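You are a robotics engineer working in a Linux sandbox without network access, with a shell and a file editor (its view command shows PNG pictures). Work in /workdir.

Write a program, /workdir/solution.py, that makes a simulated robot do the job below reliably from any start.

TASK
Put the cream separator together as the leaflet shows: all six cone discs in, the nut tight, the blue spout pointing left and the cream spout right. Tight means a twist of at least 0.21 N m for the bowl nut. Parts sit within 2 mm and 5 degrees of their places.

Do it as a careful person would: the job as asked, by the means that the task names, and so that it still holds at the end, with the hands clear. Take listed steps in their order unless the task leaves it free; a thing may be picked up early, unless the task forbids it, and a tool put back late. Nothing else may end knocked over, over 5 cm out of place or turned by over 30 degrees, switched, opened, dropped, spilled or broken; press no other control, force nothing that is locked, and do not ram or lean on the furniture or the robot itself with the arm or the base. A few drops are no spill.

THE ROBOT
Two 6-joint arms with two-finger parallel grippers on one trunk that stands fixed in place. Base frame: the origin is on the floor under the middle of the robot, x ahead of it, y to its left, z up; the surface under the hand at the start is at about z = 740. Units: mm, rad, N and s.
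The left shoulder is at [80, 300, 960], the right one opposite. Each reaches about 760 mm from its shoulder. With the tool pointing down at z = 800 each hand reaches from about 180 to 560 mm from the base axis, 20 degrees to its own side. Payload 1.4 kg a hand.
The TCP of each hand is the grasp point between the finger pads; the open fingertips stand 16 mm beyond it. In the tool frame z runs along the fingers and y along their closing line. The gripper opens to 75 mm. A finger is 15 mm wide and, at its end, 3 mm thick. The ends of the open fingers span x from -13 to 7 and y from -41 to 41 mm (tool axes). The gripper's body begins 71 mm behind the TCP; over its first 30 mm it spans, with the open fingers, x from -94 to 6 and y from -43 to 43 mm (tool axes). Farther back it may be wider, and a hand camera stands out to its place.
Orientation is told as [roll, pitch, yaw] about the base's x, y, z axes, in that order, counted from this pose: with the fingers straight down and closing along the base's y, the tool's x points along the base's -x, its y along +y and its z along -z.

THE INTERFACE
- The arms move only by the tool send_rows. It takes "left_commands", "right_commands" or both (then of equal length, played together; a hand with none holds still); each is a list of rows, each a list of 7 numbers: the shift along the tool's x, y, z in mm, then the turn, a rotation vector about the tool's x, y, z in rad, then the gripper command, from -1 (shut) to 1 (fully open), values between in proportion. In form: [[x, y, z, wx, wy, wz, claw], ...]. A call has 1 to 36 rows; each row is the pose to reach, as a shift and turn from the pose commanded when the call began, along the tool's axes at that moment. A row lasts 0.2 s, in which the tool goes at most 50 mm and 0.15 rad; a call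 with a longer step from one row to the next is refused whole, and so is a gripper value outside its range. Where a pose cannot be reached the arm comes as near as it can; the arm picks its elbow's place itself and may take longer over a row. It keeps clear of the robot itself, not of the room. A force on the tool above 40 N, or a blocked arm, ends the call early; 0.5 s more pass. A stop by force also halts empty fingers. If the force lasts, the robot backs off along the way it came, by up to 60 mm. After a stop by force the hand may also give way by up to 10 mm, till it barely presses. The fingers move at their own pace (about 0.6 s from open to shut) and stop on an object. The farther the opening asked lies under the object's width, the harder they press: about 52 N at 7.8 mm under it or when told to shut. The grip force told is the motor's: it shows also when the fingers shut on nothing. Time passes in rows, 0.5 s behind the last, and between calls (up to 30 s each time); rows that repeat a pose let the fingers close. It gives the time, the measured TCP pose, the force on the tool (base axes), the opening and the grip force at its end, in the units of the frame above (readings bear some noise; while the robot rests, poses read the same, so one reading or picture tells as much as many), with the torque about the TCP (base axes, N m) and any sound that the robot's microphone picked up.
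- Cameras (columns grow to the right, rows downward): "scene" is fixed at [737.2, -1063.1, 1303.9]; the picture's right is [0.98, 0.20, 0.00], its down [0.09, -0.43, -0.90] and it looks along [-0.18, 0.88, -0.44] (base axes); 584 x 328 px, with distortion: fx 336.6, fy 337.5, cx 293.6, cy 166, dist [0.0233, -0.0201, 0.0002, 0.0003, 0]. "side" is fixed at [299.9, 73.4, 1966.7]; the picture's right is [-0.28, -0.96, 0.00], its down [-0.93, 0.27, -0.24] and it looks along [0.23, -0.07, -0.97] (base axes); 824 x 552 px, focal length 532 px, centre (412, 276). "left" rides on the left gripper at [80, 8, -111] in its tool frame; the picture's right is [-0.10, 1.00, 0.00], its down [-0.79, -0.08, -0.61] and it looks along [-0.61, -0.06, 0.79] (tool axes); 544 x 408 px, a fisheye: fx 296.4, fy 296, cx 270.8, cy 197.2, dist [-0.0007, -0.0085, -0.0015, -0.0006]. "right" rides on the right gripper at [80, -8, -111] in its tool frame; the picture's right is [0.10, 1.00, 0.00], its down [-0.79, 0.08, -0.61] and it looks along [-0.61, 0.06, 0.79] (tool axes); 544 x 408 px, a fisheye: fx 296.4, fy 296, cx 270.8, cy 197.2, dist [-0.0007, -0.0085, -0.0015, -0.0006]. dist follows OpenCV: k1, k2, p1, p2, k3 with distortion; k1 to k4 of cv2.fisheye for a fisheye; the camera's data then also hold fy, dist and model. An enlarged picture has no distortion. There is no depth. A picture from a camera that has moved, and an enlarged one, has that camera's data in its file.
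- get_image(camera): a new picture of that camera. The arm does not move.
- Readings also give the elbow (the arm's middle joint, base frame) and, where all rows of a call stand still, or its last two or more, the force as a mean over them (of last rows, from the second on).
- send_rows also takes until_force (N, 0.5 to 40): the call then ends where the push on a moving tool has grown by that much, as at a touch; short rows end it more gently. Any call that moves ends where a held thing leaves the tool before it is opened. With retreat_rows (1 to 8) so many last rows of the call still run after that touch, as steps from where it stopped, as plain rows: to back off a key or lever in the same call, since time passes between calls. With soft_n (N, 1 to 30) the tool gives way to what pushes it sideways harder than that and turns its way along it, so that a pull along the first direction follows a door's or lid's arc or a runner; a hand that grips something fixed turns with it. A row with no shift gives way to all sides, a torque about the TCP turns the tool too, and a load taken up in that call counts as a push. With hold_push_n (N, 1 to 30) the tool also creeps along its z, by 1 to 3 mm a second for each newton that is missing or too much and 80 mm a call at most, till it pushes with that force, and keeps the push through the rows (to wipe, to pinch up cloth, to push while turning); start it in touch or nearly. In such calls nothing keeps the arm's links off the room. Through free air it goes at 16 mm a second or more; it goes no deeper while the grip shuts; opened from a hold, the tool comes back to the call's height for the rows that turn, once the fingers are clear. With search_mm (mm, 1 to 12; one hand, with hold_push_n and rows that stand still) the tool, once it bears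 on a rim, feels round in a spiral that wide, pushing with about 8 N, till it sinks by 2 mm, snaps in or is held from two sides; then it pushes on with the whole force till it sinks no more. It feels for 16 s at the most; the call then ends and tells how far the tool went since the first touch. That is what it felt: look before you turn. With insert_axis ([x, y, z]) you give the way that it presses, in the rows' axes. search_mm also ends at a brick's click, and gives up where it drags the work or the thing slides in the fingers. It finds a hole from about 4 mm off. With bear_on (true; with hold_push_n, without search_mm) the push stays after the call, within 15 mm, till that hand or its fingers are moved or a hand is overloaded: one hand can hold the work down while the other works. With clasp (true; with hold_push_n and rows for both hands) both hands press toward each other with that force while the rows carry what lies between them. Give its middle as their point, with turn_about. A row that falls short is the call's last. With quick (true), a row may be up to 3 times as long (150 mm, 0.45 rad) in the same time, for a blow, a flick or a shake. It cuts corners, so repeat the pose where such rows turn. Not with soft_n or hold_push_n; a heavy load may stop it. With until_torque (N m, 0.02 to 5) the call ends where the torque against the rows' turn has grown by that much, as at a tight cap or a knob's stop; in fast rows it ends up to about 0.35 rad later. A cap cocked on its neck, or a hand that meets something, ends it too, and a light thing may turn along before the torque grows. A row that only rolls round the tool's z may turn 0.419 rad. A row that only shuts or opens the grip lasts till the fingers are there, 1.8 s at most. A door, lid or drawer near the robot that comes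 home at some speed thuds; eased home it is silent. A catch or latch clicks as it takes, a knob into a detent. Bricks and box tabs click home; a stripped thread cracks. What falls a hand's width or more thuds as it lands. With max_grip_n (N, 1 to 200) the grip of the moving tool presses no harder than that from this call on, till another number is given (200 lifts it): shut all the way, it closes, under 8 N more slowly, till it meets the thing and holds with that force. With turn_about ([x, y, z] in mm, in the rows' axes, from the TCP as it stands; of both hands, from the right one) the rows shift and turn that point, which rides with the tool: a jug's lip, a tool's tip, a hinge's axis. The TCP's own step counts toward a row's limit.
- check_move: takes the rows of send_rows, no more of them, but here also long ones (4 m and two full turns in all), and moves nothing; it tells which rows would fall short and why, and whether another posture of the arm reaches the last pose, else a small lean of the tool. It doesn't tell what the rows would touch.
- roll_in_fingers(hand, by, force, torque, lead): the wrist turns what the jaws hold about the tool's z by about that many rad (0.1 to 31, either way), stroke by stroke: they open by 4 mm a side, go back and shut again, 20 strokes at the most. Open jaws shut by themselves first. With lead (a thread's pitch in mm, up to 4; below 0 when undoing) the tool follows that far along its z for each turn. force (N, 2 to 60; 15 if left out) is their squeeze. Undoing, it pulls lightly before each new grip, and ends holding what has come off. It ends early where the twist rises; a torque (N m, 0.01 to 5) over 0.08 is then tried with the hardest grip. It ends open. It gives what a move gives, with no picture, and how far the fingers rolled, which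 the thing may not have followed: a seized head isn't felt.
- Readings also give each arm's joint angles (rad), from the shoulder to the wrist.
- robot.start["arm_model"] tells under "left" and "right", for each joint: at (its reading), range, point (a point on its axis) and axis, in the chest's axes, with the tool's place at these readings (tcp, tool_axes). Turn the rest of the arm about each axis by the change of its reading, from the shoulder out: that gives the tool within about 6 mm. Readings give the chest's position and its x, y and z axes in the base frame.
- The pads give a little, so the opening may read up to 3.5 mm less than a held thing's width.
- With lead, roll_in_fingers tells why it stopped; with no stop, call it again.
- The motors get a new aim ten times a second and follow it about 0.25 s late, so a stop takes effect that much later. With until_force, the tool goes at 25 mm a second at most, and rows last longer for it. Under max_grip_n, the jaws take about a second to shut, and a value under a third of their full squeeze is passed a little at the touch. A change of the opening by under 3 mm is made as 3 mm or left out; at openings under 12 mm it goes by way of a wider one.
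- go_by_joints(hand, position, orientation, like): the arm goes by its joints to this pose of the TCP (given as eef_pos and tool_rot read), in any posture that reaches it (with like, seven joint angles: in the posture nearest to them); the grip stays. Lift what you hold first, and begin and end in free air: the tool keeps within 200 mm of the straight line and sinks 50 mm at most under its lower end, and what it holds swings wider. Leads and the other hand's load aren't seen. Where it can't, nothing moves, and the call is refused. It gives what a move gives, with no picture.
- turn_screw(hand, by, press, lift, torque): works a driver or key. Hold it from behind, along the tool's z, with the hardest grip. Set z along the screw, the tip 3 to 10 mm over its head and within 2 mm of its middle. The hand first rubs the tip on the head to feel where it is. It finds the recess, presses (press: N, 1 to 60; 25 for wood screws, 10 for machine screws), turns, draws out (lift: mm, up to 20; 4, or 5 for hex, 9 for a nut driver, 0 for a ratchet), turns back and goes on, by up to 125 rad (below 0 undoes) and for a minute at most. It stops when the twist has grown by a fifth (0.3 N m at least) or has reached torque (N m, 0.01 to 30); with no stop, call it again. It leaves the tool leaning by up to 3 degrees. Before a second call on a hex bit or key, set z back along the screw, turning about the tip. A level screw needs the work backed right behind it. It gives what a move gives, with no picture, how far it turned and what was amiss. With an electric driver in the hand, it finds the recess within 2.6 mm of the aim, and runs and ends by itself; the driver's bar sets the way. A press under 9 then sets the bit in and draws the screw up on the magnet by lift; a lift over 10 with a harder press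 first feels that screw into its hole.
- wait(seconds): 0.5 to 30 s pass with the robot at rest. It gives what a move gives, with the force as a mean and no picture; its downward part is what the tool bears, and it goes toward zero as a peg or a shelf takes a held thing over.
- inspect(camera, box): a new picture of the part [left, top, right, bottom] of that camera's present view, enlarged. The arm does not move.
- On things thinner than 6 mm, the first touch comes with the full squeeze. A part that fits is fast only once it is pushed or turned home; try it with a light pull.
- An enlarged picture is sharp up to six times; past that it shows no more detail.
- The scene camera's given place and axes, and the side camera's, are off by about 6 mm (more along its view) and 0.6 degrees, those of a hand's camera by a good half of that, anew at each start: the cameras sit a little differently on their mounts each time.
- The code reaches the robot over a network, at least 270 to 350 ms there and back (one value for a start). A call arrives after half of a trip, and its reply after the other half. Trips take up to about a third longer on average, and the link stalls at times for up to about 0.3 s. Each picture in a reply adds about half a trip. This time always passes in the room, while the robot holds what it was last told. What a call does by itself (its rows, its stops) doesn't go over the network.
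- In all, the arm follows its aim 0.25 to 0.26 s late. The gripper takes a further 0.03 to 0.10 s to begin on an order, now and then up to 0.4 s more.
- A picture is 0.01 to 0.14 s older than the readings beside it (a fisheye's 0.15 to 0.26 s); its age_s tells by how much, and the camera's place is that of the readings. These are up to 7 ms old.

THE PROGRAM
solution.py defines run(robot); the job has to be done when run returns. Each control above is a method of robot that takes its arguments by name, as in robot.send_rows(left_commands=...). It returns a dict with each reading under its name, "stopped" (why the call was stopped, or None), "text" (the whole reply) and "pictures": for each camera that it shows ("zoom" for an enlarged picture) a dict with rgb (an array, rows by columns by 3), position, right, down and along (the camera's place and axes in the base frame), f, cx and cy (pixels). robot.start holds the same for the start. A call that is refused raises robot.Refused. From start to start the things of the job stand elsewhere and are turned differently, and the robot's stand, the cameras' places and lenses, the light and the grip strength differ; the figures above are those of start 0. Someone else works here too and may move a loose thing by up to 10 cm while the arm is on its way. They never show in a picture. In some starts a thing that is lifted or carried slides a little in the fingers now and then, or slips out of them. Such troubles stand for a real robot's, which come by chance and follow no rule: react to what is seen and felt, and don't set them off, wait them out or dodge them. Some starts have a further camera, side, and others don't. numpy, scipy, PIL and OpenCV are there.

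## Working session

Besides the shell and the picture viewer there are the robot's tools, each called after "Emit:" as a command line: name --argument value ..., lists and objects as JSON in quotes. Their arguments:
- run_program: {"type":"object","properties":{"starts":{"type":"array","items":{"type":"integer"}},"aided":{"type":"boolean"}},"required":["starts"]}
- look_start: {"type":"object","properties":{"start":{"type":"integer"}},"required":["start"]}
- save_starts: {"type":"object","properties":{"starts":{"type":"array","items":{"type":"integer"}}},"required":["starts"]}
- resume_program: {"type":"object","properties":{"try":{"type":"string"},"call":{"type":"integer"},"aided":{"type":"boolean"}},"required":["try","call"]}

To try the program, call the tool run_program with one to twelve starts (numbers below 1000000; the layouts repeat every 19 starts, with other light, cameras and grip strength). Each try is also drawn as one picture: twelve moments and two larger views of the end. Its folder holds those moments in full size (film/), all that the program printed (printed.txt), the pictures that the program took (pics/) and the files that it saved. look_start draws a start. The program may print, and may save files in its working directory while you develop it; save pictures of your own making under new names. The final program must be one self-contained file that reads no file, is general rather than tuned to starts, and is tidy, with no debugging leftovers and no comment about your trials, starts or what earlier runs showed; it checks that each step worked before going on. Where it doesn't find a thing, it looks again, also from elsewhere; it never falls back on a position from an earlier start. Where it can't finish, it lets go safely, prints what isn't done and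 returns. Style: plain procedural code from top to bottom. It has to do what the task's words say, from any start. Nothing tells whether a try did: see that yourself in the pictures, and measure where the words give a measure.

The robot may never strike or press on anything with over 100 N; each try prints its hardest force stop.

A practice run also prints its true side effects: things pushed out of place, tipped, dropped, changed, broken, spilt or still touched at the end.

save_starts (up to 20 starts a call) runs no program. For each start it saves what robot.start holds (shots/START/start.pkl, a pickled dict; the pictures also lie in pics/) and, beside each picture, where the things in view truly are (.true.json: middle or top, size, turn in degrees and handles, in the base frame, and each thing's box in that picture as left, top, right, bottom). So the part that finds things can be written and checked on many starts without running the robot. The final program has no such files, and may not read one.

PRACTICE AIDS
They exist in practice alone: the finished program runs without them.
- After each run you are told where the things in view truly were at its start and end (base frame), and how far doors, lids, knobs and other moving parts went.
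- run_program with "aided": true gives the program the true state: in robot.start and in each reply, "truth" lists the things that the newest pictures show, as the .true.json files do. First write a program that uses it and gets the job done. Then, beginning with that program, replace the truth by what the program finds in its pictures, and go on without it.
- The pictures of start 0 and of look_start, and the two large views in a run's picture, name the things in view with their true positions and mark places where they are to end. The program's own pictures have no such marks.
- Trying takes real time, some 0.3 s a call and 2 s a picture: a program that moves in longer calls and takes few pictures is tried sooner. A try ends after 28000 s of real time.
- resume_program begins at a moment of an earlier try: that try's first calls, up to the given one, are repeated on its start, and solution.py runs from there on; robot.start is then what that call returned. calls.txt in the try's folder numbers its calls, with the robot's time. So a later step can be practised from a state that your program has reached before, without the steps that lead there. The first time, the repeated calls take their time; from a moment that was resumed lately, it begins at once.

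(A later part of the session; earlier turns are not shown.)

```bash
cd /workdir && wc -l src/*.py && cat src/11_handling.py
```

```text
    88 src/01_geometry.py
   135 src/02_shapes.py
   148 src/03_pictures.py
    41 src/04_arm.py
   164 src/05_belief.py
   242 src/06_seeing.py
   144 src/07_finding.py
   135 src/08_moving.py
   142 src/09_room.py
   247 src/10_planning.py
   512 src/11_handling.py
   118 src/12_job.py
  2116 total
# ---------------------------------------------------------------- handling the parts

SEEN, CLEARLY_SEEN, THREAD = 0.42, 0.55, 2.0
OTHER = {'left': 'right', 'right': 'left'}


def shows(picture, name):
    """Whether a part shows near its believed place. If it fits poorly, one that is held is sought more widely, and so
    is the base, in case the camera is farther off than thought. The float isn't sought while held in the chamber."""
    held, need = world.parts[name].on in SIDE, CLEARLY_SEEN if name == 'base' else SEEN
    if held and name == 'float' and foot_of(name) < 228 and near_axis(name):
        return True
    before = world.mean.copy(), world.cov.copy()
    fit = observe(picture, name, need)
    if (held or name == 'base') and fit < 0.66:
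        after, (world.mean, world.cov), better = (world.mean, world.cov), before, max(need, fit + 0.1)
        if held:
            slacken(name, 3, 6)
        else:
            widen(picture['stance'][picture['hand']][1], np.diag(spread_of(3, 3, 0.5, 0.5)))
        if observe(picture, name, better) >= better:
            return True
        world.mean, world.cov = after
    return fit >= need


def look(hand, *names, wide=False):
    """Takes one picture, and tells for each of the parts whether it shows near its believed place."""
    picture = take_picture(hand, None if wide else zoom_box(hand, names))
    return [shows(picture, name) for name in names]


def parking(hand):
    """Out of the other hand's way, with the separator in the camera's view."""
    place = np.array([370, 400 * SIDE[hand], 1060])
    way = (part_pose('base')[:3, 3] if 'base' in world.parts else [620, 0, 0]) - place
    return pose(place, tool_axes(60 * DEG, np.arctan2(way[1], way[0]) + 30 * DEG * SIDE[hand]))


def park(hand):
    if np.linalg.norm(difference(parking(hand), tool_pose(hand)) * [1, 1, 1, 300, 300, 300]) > 50:
        travel(hand, parking(hand), 75)


def holds(hand, name):
    width = GRIP[kind_of(name)].width
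    return max(width - 4, 0.4 * width) < world.arms[hand].opening < width + 4


def foot_of(name):
    return part_pose(name)[2, 3] - part_pose('base')[2, 3]


def near_axis(name):
    return np.linalg.norm((part_pose(name) - part_pose('base'))[:2, 3]) < 30


def below(name):
    """The last part on the base that shows beneath this one."""
    earlier = [other for other in ORDER[1:ORDER.index(name)] if other not in ('nut', 'float')]
    return [other for other in earlier if other in world.parts and world.parts[other].on == 'base'][-1:]


def look_from_both(hand, name):
    """Both hands look at a part over the base; tells whether either saw it together with what it goes on."""
    beneath = below(name)
    near = look(hand, name, *(['base'] if ORDER.index(name) < ORDER.index('cream spout') else []), *beneath)
    far = look(OTHER[hand], 'base', *beneath, name)
    return near[0] and any(near[1:]) or far[-1] and any(far[:-1])


def let_go(hand, name):
    """Opens, and rises till the fingers are clear of the part."""
    way = GRIP[kind_of(name)]
    believe(name, None, part_pose(name), spread_of(2, 4, 2, 2))
    set_grip(hand, way.opening)
    move(hand, drawn_in(hand, raised(tool_pose(hand), way.top - way.low + 25)), step=15)


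def lose(hand, name):
    print(f'The {kind_of(name)} has left the fingers.')
    del world.parts[name]
    set_grip(hand, GRIP[kind_of(name)].opening)


def reach_for(hand, name, grip, opening):
    """Brings the fingers to a grip on a part, by sight; False if the part isn't there or is beyond reach."""
    def tool(height):
        return raised(upright(part_pose(name)) @ grip, height)

    park(OTHER[hand])
    travel(hand, drawn_in(hand, tool(75)), opening)
    loosen(name, spread_of(3, 2, 0.5, 2))
    if not look(hand, name, wide=True)[0]:
        del world.parts[name]
        return False
    if reach_margin(hand, tool(0)) < -1:
        return False
    above = GRIP[kind_of(name)].top - carry_points(grip, FINGER_CORNER)[2] + 10
    move(hand, tool(above), step=25)
    look(hand, name)
    settle(hand, tool(above), 2, 2)
    flat = 0 < carry_points(grip, FINGER_CORNER)[2] < 2
    move(hand, tool(2 * flat), step=10, free=opening > 0 and not flat)
    settle(hand, tool(2 * flat), tries=3 if opening else 0, free=not flat)
    if flat:
        follow(hand, [tool(0)] * 5, np.linspace(0, 1, 5)[:, None] * [0, 0, -2])
    return True


def look_after(hand, name, T):
    """Looks for a part that was slid to about T."""
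    believe(name, None, T, spread_of(14, 0.5, 0.3, 12))
    travel(hand, view_of(hand, T[:3, 3] + [0, 0, 50]), 75)
    if not look(hand, name, wide=True)[0]:
        del world.parts[name]


def draw_near(name):
    """Slides a part that is too far for a proper grip toward the robot; False if there is no way to."""
    step = plan_drawing(name, 45)
    if step is None:
        return name == 'hood' and 'milk spout' in world.parts and cup_near()
    hand, way = step.hand, GRIP[kind_of(name)]
    if reach_for(hand, name, step.grip, step.opening):
        if step.opening:
            set_grip(hand, 0, way.force)
        start, T = tool_pose(hand), upright(part_pose(name))
        path = [start] * 5 + eased(start, shifted(start, step.way), 6)
        press = np.array([0, 0, 0.6 * WEIGHT[kind_of(name)] if step.opening else -1.5])
        follow(hand, path, np.minimum(1, np.arange(len(path)) / 4)[:, None] * press)
        ease_off(hand)
        set_grip(hand, step.opening)
        move(hand, drawn_in(hand, raised(tool_pose(hand), 30)), step=12)
        look_after(hand, name, shifted(T, 0.8 * step.way))
    return True


def cup_near():
    """Draws the hood, where no finger reaches it, nearer with the milk spout held over its neck, and puts that back."""
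    step, cup = plan_cupping(), 'milk spout'
    if step is None:
        return False
    hand, home = step.hand, upright(part_pose(cup))

    def tool(height):
        return cup_tool(inverse(local_pose(cup)), step.yaw, step.way, height)

    if take(hand, cup, step.grip) and carry(hand, cup, drawn_in(hand, tool(50))):
        move(hand, tool(38), step=12)
        loosen('hood', spread_of(3, 0, 0))
        if all(look(hand, 'hood', cup)):
            move(hand, tool(0), step=8, free=False)
            settle(hand, tool(0), 2, 2, free=False)
            move(hand, shifted(tool(0), 55 * step.way), step=6, free=False)
            move(hand, shifted(tool(45), 48 * step.way), step=8, free=False)
            believe('hood', None, shifted(upright(part_pose('hood')), 48 * step.way), spread_of(14, 0.5, 0.3))
        set_down(hand, cup, home)
        look_after(hand, 'hood', upright(part_pose('hood')))
    return True


def take(hand, name, grip):
    """Picks a part up, and finds how it sits in the fingers."""
    way, on_base = GRIP[kind_of(name)], world.parts[name].on == 'base'
    if not reach_for(hand, name, grip, way.opening):
        return False
    set_grip(hand, 0, way.force)
    if not holds(hand, name):
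        let_go(hand, name)
        return False
    rise = max(10, WAY_DOWN[name].arrival - foot_of(name)) if on_base else 40
    believe(name, hand, inverse(tool_pose(hand)) @ part_pose(name), spread_of(1, 1, 1.5, 1))
    move(hand, drawn_in(hand, raised(tool_pose(hand), rise)), step=12)
    if not holds(hand, name):
        lose(hand, name)
        return False
    slacken(name, 1.2, 3)
    look(hand, name)
    return True


def carry(hand, name, goal):
    """Takes the held part to a pose of the tool; False if it slips out on the way."""
    for _ in range(3):
        arrived = travel(hand, goal)
        if not holds(hand, name):
            lose(hand, name)
            return False
        if arrived:
            break
    return True


def set_down(hand, name, spot):
    """Sets the held part on the bench, pointing as the spot does if the hand can turn so far."""
    kind, grip = kind_of(name), inverse(local_pose(name))
    spot = raised(spot, max(0, 1 - carry_points(grip, FINGER_CORNER)[2]))
    if name not in POINTING:
        tools = spot @ pose(axes=spin(2, TURNS)) @ grip
        costs = effort(hand, kind, tools, raised(tools, 30), spot, obstacles())
        spot = spot @ pose(axes=spin(2, TURNS[costs.argmin()]))
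    if carry(hand, name, drawn_in(hand, raised(spot @ grip, 35))):
        move(hand, raised(spot @ grip, -1), step=10, free=False)
        let_go(hand, name)
        T = upright(part_pose(name))
        believe(name, None, raised(T, TABLE - T[2, 3]), spread_of(4, 0.5, 0.3, 2))


def put_aside(hand, name):
    """Sets the held part down on the free place nearest to the middle of the bench."""
    spots = free_spots(name, obstacles())
    if spots:
        spot, costs = min(spots, key=lambda s: s[1].min() + np.linalg.norm(s[0][:2, 3] - [450, 0]) / 50)
        set_down(hand, name, spot @ pose(axes=spin(2, TURNS[costs.argmin()])))


def over_base(hand, name, yaw, height, aside=(0, 0)):
    """The tool's pose that has the held part on the spindle's line, slanted no more than the reach demands."""
    kind, T = kind_of(name), shifted(on_axis(height, yaw), [*aside, 0])
    for slant in np.arange(0, GRIP[kind].slant + 7 * DEG, DEG):
        tool = slanted(kind, T, inverse(local_pose(name)), slant)
        if joints_for(hand, tool)[1] > 7:
            break
    return tool


def wiggle(hand, tool, sideways, down):
    """Presses the held part lightly down from where it is, and nudges it to all sides."""
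    angles = 2.83 * (np.arange(18) // 2)
    forces = np.c_[sideways * np.cos(angles), sideways * np.sin(angles), np.full(18, -down)]
    follow(hand, [tool] * 20, np.vstack([forces, [(0, 0, -down)] * 2]))


def lower(hand, name, yaw, height):
    """Lowers the held part to a height on the spindle; False if it stays caught."""
    for sideways, down in ((0, 0), (1.5, 1.5), (2.5, 2), (3.5, 3)):
        if sideways:
            wiggle(hand, over_base(hand, name, yaw, foot_of(name)), sideways, down)
        move(hand, over_base(hand, name, yaw, height), step=9, free=False)
        if foot_of(name) < height + 6.5 or not holds(hand, name):
            return True
    return False


def opening_for(name):
    """How far off the spindle's line the middle of the rim lies that a part goes into."""
    if ORDER.index(name) <= ORDER.index('milk spout'):
        return np.zeros(2)
    return (part_pose(below(name)[0])[:3, 3] - on_axis(WAY_DOWN[name].seat)[:3, 3])[:2]


def line_up(hand, name, yaw, height, within=0.9):
    """Brings the held part over its place by sight."""
    for attempt in range(3):
        slacken(name, 1.3 * (1 + attempt), 1.8 * (1 + attempt))
        seen = look_from_both(hand, name)
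        goal = over_base(hand, name, yaw, height, opening_for(name))
        near = np.linalg.norm(difference(goal, tool_pose(hand))[:2]) < 4
        settle(hand, goal, within, 4)
        if near and seen:
            break


def thread_on(hand, name, yaws):
    """Lowers the held part over the spindle."""
    down = WAY_DOWN[name]
    for yaw in np.resize(yaws, 4):
        line_up(hand, name, yaw, down.arrival)
        move(hand, over_base(hand, name, yaw, down.hover), step=12)
        line_up(hand, name, yaw, down.hover, 0.7)
        if all(lower(hand, name, yaw, height) for height in down.gates):
            break
        move(hand, over_base(hand, name, yaw, down.arrival), step=12)
    ease_off(hand)


def poise(hand, name, yaw, aside=(0, 0)):
    """Brings the held part to just over its place in the part beneath it, or that much aside. The arm misses by
    much the same whenever it comes the same way, so each dip is aimed off by the mean miss so far."""
    def goal():
        return over_base(hand, name, yaw, WAY_DOWN[name].hover, opening_for(name) + aside)

    def on_line(within):
        error = difference(part_pose(name), goal() @ local_pose(name))
        return np.linalg.norm(error[:2]) < within and error[2] < 3 and np.linalg.norm(error[3:]) < 1.2 * DEG

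    lead, most = np.zeros(6), np.repeat([4, DEG], 3)
    for count in range(1, 13):
        dip(hand, nudged(goal(), lead))
        lead = np.clip(lead - difference(tool_pose(hand), goal()) / min(count, 3), -most, most)
        if count == 1 or on_line(0.4 + 0.03 * count):
            slacken(name, 0.5, 0.5)
            look_from_both(hand, name)
            if on_line(0.5 + 0.04 * count) or not holds(hand, name):
                return


def nest(hand, name, yaws):
    """Lowers the held part into the rim beneath it. Feet and rims are not quite round, so a part that catches is
    lifted and tried turned by a few degrees."""
    down = WAY_DOWN[name]
    for attempt, yaw in enumerate(np.resize(yaws, 8)):
        poise(hand, name, yaw, 0.6 * (attempt > 1) * np.array([np.cos(2.4 * attempt), np.sin(2.4 * attempt)]))
        sink(hand, np.clip(foot_of(name) - down.seat + 0.5, 5, 15))
        if foot_of(name) > down.seat + 1.5:
            sink(hand, 2.5)
        if foot_of(name) > down.seat + 2.5 and attempt > 1:
            wiggle(hand, over_base(hand, name, yaw, foot_of(name), opening_for(name)), 0.5, 0.8)
        slacken(name, 0.5, 0.7)
        if name != 'milk spout':
            loosen(below(name)[0], spread_of(0.4, 0, 0))
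        look_from_both(hand, name)
        if foot_of(name) < down.seat + 2.5 or not holds(hand, name):
            return
        sink(hand, -8)


def gauge(hands, names):
    """How far off the first part's axis these hands see the last one sit; None if they don't both show."""
    found = []
    loosen(names[-1], spread_of(1, 0, 0))
    for hand in hands:
        picture = take_picture(hand, zoom_box(hand, names))
        if shows(picture, names[0]) and observe(picture, names[-1], CLEARLY_SEEN) >= CLEARLY_SEEN:
            found.append(offset_in(picture, names))
    return np.mean(found, 0) if found else None


def centre(hand):
    """The plays of the stacked parts add up, so the held can, once it sits, draws them onto the spindle's line."""
    start, weight, push, last = tool_pose(hand), np.array([0, 0, -WEIGHT['can']]), 0, np.zeros(3)
    follow(hand, [start] * 3, np.linspace(0.3, 1, 3)[:, None] * weight)
    for _ in range(20):
        offset = gauge([OTHER[hand]], ['base', *STACK])
        shift = np.zeros(3) if offset is None else -np.r_[offset + 0.4 * world.aside['float'], 0]
        if np.linalg.norm(shift) < 0.65:
            break
        push, last = (push + 0.3 if shift @ last > 0 else 0), shift
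        goal = shifted(start, (tool_pose(hand) - start)[:3, 3] * [1, 1, 0] + shift)
        follow(hand, [goal], [weight + push * shift / np.linalg.norm(shift)])
    follow(hand, [tool_pose(hand)], [weight])


def set_on(hand, name):
    """Brings the held part over the spindle, lowers it and lets go; False if it doesn't get there."""
    turns = np.zeros(1) if name in POINTING else np.arange(96) * 3.75 * DEG
    costs = base_effort(hand, name, pose(axes=spin(2, turns)) @ inverse(local_pose(name)), obstacles(), spare=3)
    if not np.isfinite(costs).any():
        put_aside(hand, name)
        return False
    choices = [np.flatnonzero((np.arange(len(turns)) - costs.argmin()) % 6 == k) for k in (0, 2, 4, 1, 5, 3)]
    yaws = [POINTING.get(name, 0) + turns[c[costs[c].argmin()]] for c in choices if np.isfinite(costs[c]).any()]
    if not carry(hand, name, over_base(hand, name, yaws[0], WAY_DOWN[name].arrival)):
        return False
    if kind_of(name) in ON_SPINDLE:
        thread_on(hand, name, yaws)
    else:
        line_up(hand, name, yaws[0], WAY_DOWN[name].arrival, 1.2)
        if name == 'float':
            poise(hand, name, yaws[0])
        else:
            nest(hand, name, yaws)
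    if name == 'can' and holds(hand, name) and foot_of(name) < WAY_DOWN[name].seat + 2.5:
        centre(hand)
    let_go(hand, name)
    return True


def ring_shows(hand):
    """Whether the ring's black shows round the foot of the spindle."""
    picture = take_picture(hand, zoom_box(hand, ['base']))
    observe(picture, 'base', SEEN)
    x, y = pixels_of(picture, carry_points(inverse(eye_pose(picture)) @ seated('ring'), circle(34.5, 3.5, 48))).T
    darkest = cv2.erode(cv2.blur(picture['rgb'], (3, 3)).max(2), np.ones((5, 5), np.uint8))
    return np.mean(picture['free'][y, x] & (darkest[y, x] < 0.55 * np.median(picture['rgb']))) > 0.35


def find_tube(name):
    """Looks down on a spout whose tube hasn't shown yet."""
    place = part_pose(name)[:3, 3] + [0, 0, 70]
    for hand in sorted(SIDE, key=lambda hand: np.linalg.norm(shoulder(hand) - place)):
        if name not in world.tube_seen:
            park(OTHER[hand])
            travel(hand, view_of(hand, place), 75)
            look(hand, name, wide=True)


def measure(hand, name):
    """Measures what isn't settled by a part's sitting: a spout's turn, the float's place in the chamber, and, with
    the can on, how far the stack's top stands off the spindle's line."""
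    if name in POINTING:
        find_tube(name)
    elif name == 'float':
        offset = gauge([hand], ['chamber', name])
        if offset is None:
            del world.parts[name]
        else:
            world.aside[name] = offset
    elif name == 'can':
        offset = gauge(SIDE, ['base', *STACK])
        if offset is not None:
            world.aside[name] = max(1.4 * offset, offset + world.aside['float'], key=np.linalg.norm)


def check_seat(hand, name, T):
    """Looks where a part that was let go at T has come to rest on the base; it is forgotten if it isn't there."""
    seat, T = WAY_DOWN[name].seat, inverse(part_pose('base')) @ T
    fall, play = max(0, T[2, 3] - seat), 0.7 if kind_of(name) in ON_SPINDLE else 2
    unsure = 0.2 if name == 'float' else 1.5
    world.tube_seen.discard(name)
    for other in below(name) if play > 1 else []:
        loosen(other, spread_of(0.7, 0, 0, 0.5))
    believe(name, 'base', pose([0, 0, seat], spin(2, yaw_of(T))), spread_of(play, unsure, unsure, 3))
    if name in ('ring', 'float'):
        travel(hand, view_of(hand, on_axis(seat + 20)[:3, 3]), 75)
    elif play > 1:
        park(hand)
    if name == 'ring':
        if not ring_shows(hand):
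            del world.parts[name]
        return
    if not look_from_both(hand, name):
        believe(name, 'base', pose([0, 0, seat + fall / 2 + 5], spin(2, yaw_of(T))), spread_of(3, fall / 2 + 8, 5, 5))
        if not look_from_both(hand, name) or name in DISCS and foot_of(name) < seat - 2.5:
            del world.parts[name]
            return
    if name != 'nut' and np.isfinite(miss(name)):
        pin(name, seat)
        measure(hand, name)


def miss(name):
    """How far a part is off its place, in shares of what is allowed; infinite if it doesn't sit on the base."""
    if name not in world.parts or world.parts[name].on != 'base':
        return np.inf
    T, seat = local_pose(name), WAY_DOWN[name].seat
    if T[2, 3] - seat > (5 if name == 'float' else 2.4) or lean_of(T) > (6 if name in DISCS else 3.5) * DEG:
        return np.inf
    return max(np.linalg.norm(world.aside[name]) / 2, abs(wrap(yaw_of(T) - POINTING.get(name, yaw_of(T)))) / (5 * DEG))


def view_of(hand, point):
    """A pose from which the hand's camera looks down on a point, past the fingers."""
    way = point - shoulder(hand)
    heading = np.arctan2(way[1], way[0])
    axes = tool_axes(38 * DEG, heading)
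    return drawn_in(hand, pose(point + spin(2, heading) @ [-220, 0, 140] - axes @ CAMERA_ON_HAND, axes))


def nut_tool(foot, heading):
    return on_axis(foot + 1.5, heading) @ grip_pose('nut', 75 * DEG)


def widest_swing(hand):
    """The headings, clockwise, through which a hand can best carry the nut round."""
    headings = np.arange(140, -141, -5) * DEG
    tools = nut_tool(NUT_DOWN, headings)
    costs = effort(hand, 'nut', tools, raised(tools, 20), on_axis(NUT_DOWN), obstacles('nut'))
    costs[np.abs(joints_for(hand, tools)[0][:, 4]) > 56 * DEG] = np.inf
    for count in range(26, 7, -1):
        sums = np.convolve(np.minimum(costs, 1e3), np.ones(count), 'valid')
        first = np.argmin(sums)
        if costs[first:first + count].max() < 3:
            return headings[first:first + count]
    return headings[:0]


def tighten():
    """Screws the nut down stroke by stroke, till it stands on the hood and twice in a row stops the hand's turn."""
    swings = {hand: widest_swing(hand) for hand in SIDE}
    hand = max(SIDE, key=lambda hand: len(swings[hand]))
    arm, swing = world.arms[hand], swings[hand]
    if not len(swing):
        return False
    park(OTHER[hand])
    foot, stops, gripped = foot_of('nut'), 0, False
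    for stroke in range(50):
        if gripped:
            heading = np.arctan2(*tool_pose(hand)[1::-1, 2])
            headings = np.linspace(heading, swing[0], 3 + int(abs(swing[0] - heading) / 0.13))
            follow(hand, nut_tool(foot, np.r_[headings[1:], swing[0]]), free=True)
        else:
            reset_lead(arm)
            travel(hand, drawn_in(hand, nut_tool(foot + 25, swing[len(swing) // 2])), 50)
            look_from_both(hand, 'nut')
            foot = foot_of('nut')
            move(hand, nut_tool(foot + 16, swing[0]))
            look_from_both(hand, 'nut')
            move(hand, nut_tool(foot, swing[0]), step=10)
        settle(hand, nut_tool(foot, swing[0]))
        set_grip(hand, 0, 30)
        gripped, push = holds(hand, 'nut'), np.tile([0, 0, -1.5 if stroke < 3 else -0.3], (len(swing), 1))
        free = gripped and follow(hand, nut_tool(foot, swing[1:]), push, until_torque=0.3)
        turned = swing[0] - np.arctan2(*tool_pose(hand)[1::-1, 2])
        gripped = holds(hand, 'nut') and abs(tool_pose(hand)[2, 3] - nut_tool(foot, 0)[2, 3]) < 5
        ease_off(hand)
        set_grip(hand, 50)
        foot = max(NUT_DOWN, foot - THREAD * turned / (2 * np.pi))
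        believe('nut', 'base', pose([0, 0, foot]), spread_of(0.3, 1.5, 0.5))
        if not gripped:
            move(hand, raised(tool_pose(hand), 25), step=12, free=False)
        elif not free or stroke % 4 == 3:
            look_from_both(hand, 'nut')
            foot = foot_of('nut')
        stops = stops + 1 if gripped and not free and foot < NUT_DOWN + 1.5 else 0
        if stops == 2:
            break
    move(hand, raised(tool_pose(hand), 25), step=12)
    return stops == 2
```

```bash
cd /workdir && cat src/12_job.py src/08_moving.py
```

```text
# ---------------------------------------------------------------- the job

# Where a hand goes to look over the bench: x, y toward its own side, z, tilt and heading toward its own side.
FIRST_VIEWS = [(350, 330, 1030, 12, 15), (340, 230, 1030, 18, -35), (360, 300, 1020, 36, -12)]
OTHER_VIEWS = [(430, 380, 1050, 25, 25), (440, 180, 1080, 30, -30), (300, 150, 1000, 8, -40)]

# The share of the allowed miss that passes at the first attempt; later steps may still add to it.
GOOD_ENOUGH = {'float': 0.6, 'can': 0.8}


def lookout(hand, x, y, z, tilt, heading):
    return pose([x, y * SIDE[hand], z], tool_axes(tilt * DEG, heading * DEG * SIDE[hand]))


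def survey(views):
    pictures = []
    for hand in SIDE:
        park(OTHER[hand])
        for view in views:
            travel(hand, lookout(hand, *view), 75)
            pictures.append(mask_hand(take_picture(hand)))
    return pictures


def first_look():
    """Finds how the cameras sit, the base and the parts; False if the base shows from nowhere."""
    pictures = []
    for hand, arm in world.arms.items():
        pictures.append(dict(world.robot.start['pictures'][hand], hand=hand, stance=stance(), opening=arm.opening))
        observe_fingers(pictures[-1])
        anchor(hand)
    for views in (FIRST_VIEWS, OTHER_VIEWS):
        for hand in SIDE:
            for view in views:
                move(hand, lookout(hand, *view))
                pictures.append(take_picture(hand))
            observe_fingers(pictures[-len(views)])
            move(hand, parking(hand))
        pictures = [mask_hand(picture) for picture in pictures]
        if find_base(pictures):
            break
    else:
        return False
    find_missing(pictures)
    note_fixtures()
    discs = sorted((world.parts[name] for name in DISCS if name in world.parts), key=lambda part: part.T[0, 3])
    for name, part in zip(DISCS, discs):
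        world.parts[name], world.slots[name] = part, part.slot
    return True


def find_again(name):
    """Looks over the bench anew, where any part may have been moved, and at last for this part on the base."""
    for views in (FIRST_VIEWS, OTHER_VIEWS):
        pictures = survey(views)
        known = {other: part_pose(other) for other, part in world.parts.items() if part.on is None and other != 'base'}
        for other in known:
            loosen(other, spread_of(2, 0, 0, 2))
            borne_out(pictures, other)
        find_missing(pictures)
        for other in known.keys() - world.parts.keys():
            believe(other, None, known[other], spread_of(3, 0.5, 0.3, 2))
        if name in world.parts:
            return True
    park('left')
    travel('right', view_of('right', seated(name)[:3, 3]))
    check_seat('right', name, seated(name))
    return name in world.parts


def make_ready(name):
    """Finds a part, and shifts it on the bench till a hand can take it straight to the base; gives that step."""
    for _ in range(12):
        if name not in world.parts and not find_again(name) or miss(name) < 0.45:
            return None
        if name in POINTING and world.parts[name].on is None:
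            find_tube(name)
        step = plan(name)
        if step is None:
            if world.parts[name].on == 'base' or not draw_near(name):
                return None
        elif step.spot is None:
            return step
        elif take(step.hand, name, step.grip):
            set_down(step.hand, name, step.spot)
    return None


def install(name):
    """Gets one part into its place, and sets it anew if it is near the limits of what is allowed."""
    for attempt in range(7):
        step = make_ready(name)
        if step and take(step.hand, name, step.grip) and set_on(step.hand, name):
            check_seat(step.hand, name, part_pose(name))
        if not step or miss(name) < min(1, GOOD_ENOUGH.get(name, 0.45) + 0.07 * attempt):
            break
    return np.isfinite(miss(name)) and (name != 'nut' or tighten())


def run(robot):
    start_belief(robot)
    left_to_do = list(ORDER)
    try:
        found = first_look()
        while found and left_to_do and install(left_to_do[0]):
            if left_to_do.pop(0) == 'nut':
                # The last parts are brought within reach before the spouts' tubes stand in the way.
                for name in ('chamber', 'float', 'can'):
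                    make_ready(name)
    except Exception as trouble:
        print('Cannot go on:', repr(trouble))
    for hand in SIDE:
        if held_by(hand):
            put_aside(hand, held_by(hand))
        if 'base' in world.parts:
            park(hand)
    amiss = [name for name in ORDER if name in left_to_do or miss(name) > 1]
    print('Not done: ' + ', '.join(amiss) if amiss else 'The separator is put together.')
# ---------------------------------------------------------------- moving

STIFFNESS = np.array([80, 80, 80, 10, 10, 10]) * 1000.0
WEIGHT = {'ring': 0, 'disc': 0.15, 'necked disc': 0.3, 'hood': 1.8, 'nut': 0.3, 'milk spout': 1.3, 'cream spout': 1.1,
          'chamber': 1.2, 'float': 0.2, 'can': 2.0}


def held_by(hand):
    return next((name for name, part in world.parts.items() if part.on == hand), None)


def anchor(hand):
    """Tells the arm to be where it is, so that its aim is known exactly, as it isn't at the start or after a stop."""
    arm = world.arms[hand]
    arm.aim, arm.moved = arm.read, True
    angles = Rotation.from_matrix(arm.aim[:3, :3] @ DOWN).as_euler('xyz')
    try:
        note(world.robot.go_by_joints(hand=hand, position=arm.aim[:3, 3].tolist(), orientation=angles.tolist(),
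                                      like=[float(angle) for angle in arm.posture]))
        arm.adrift = False
    except world.robot.Refused:
        arm.adrift = True


def send(hand, aims, opening=None, **options):
    """Sends the poses to aim at in one call, and keeps track of the last one."""
    arm = world.arms[hand]
    if opening is not None:
        arm.grip = float(np.clip(opening / 37.5 - 1, -1, 1))
    steps = [inverse(arm.aim) @ T for T in aims]
    rows = [[*map(float, T[:3, 3]), *map(float, turn_vector(T[:3, :3])), arm.grip] for T in steps]
    reply = note(world.robot.send_rows(**{hand + '_commands': rows}, **options))
    arm.aim, arm.moved = aims[-1], True
    if reply['stopped']:
        anchor(hand)
    return reply


def between(start, end, step, swing=0.11):
    change = difference(end, start)
    count = int(np.ceil(max(np.linalg.norm(change[:3]) / step, np.linalg.norm(change[3:]) / swing, 1e-6)))
    return [nudged(start, change * k / count) for k in range(1, count + 1)]


def strain(joints, point, force):
    """How far ahead of the joints their aims must lie for a point of the tool to exert this force."""
    here = carry_points(forward(joints), point)
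    levers = np.array([carry_points(forward(joints + 1e-4 * e), point) - here for e in np.eye(6)]) / 1e-4
    return levers @ force / STIFFNESS


def adapt(arm, error, ways, travelled):
    """Learns each joint's sag and friction from where it came to rest; the sag changes as the arm travels."""
    arm.doubt[:, 0, 0] += (0.03 * DEG) ** 2 + (0.25 * DEG) ** 2 * min(1, travelled)
    arm.doubt[:, 1, 1] += (0.015 * DEG) ** 2 * (0.1 + min(1, travelled))
    slope = np.c_[np.abs(ways), ways]
    shared = np.einsum('jab,jb->ja', arm.doubt, slope)
    gain = shared / ((shared * slope).sum(1, keepdims=True) + (0.18 * DEG) ** 2)
    arm.doubt -= gain[:, :, None] * shared[:, None]
    arm.lead = np.clip(arm.lead + gain * error[:, None], [-1.5 * DEG, 0.03 * DEG], [1.5 * DEG, 0.7 * DEG])


def follow(hand, path, forces=None, opening=None, free=False, **options):
    """Takes the tool through true poses, one to a row, leading each joint by its sag, its friction and its load."""
    arm, name, aims = world.arms[hand], held_by(hand), []
    point = carry_points(local_pose(name), [0, 0, HEIGHT[world.parts[name].kind] / 2]) if name else np.zeros(3)
    lift = np.array([0, 0, WEIGHT[world.parts[name].kind] if name else 0])
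    (sag, friction), start, reached, ways = arm.lead.T, arm.joints, arm.joints, np.zeros(6)
    for k, T in enumerate(path):
        joints = joints_for(hand, T)[0]
        led = joints + friction * np.clip((joints - reached) / (0.06 * DEG), -1, 1)
        step = np.clip(reached, led - friction, led + friction) - reached
        reached, ways = reached + step, np.where(np.abs(step) > 1e-6, np.sign(step), ways)
        led += sag + strain(joints, point, lift if forces is None else lift + forces[k])
        aims += between(aims[-1] if aims else arm.aim, shifted(forward(led), shoulder(hand)), 48, 0.145)
    for first in range(0, len(aims), 32):
        piece = aims[first:first + 32]
        if send(hand, piece + piece[-1:] * (3 if first + 32 >= len(aims) else 0), opening, **options)['stopped']:
            return False
    if free and reach_margin(hand, path[-1]) > -1 and np.abs(reached - arm.joints).max() < 2 * DEG:
        adapt(arm, reached - arm.joints, ways, np.linalg.norm(reached - start))
    return True


def eased(start, end, step):
    """The poses from start to end, one to a row, with a gentle start and a gentle stop."""
    change = difference(end, start)
    length = max(np.linalg.norm(change[:3]) / step, np.linalg.norm(change[3:]) / 0.13)
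    t = np.linspace(0, 1, int(1.9 * length) + 5)[1:]
    return [nudged(start, change * share) for share in t ** 3 * (10 - 15 * t + 6 * t * t)]


def move(hand, *stops, step=44, free=True, **options):
    """Takes the tool through true poses along straight lines."""
    path = [tool_pose(hand)]
    for stop in stops:
        path += eased(path[-1], stop, step)
    return follow(hand, path[1:], free=free, **options)


def settle(hand, T, within=1.2, tries=3, free=True):
    """Corrects the tool's pose till it, or the part that it holds, is that near to where it should be, sideways."""
    point = local_pose(held_by(hand)) if held_by(hand) else np.eye(4)
    for _ in range(tries):
        error = difference(T @ point, tool_pose(hand) @ point)
        if np.linalg.norm(error[:2]) < within and abs(error[2]) < 1.9 and np.linalg.norm(error[3:]) < 0.9 * DEG:
            break
        move(hand, T, step=10, free=free)


def dip(hand, T):
    """Comes down on a pose from a little above it, the same way each time."""
    top = raised(T, 9)
    follow(hand, eased(tool_pose(hand), top, 10) + [top] * 2 + eased(top, T, 6))


def sink(hand, depth):
    """Goes on down after a dip with the joints led as they are, which keeps the line best."""
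    arm, T = world.arms[hand], tool_pose(hand)
    here, there = (forward(joints_for(hand, raised(T, height))[0]) for height in (0, -depth))
    aims = eased(arm.aim, nudged(arm.aim, difference(there, here)), 6)
    send(hand, aims + aims[-1:] * 3)


def ease_off(hand):
    """Aims the arm at where it is, so that it presses on nothing."""
    follow(hand, [tool_pose(hand)])


def set_grip(hand, opening, force=200):
    arm = world.arms[hand]
    send(hand, [arm.aim] * (6 if force < 200 else 3), opening, max_grip_n=force)
    return arm.opening
```

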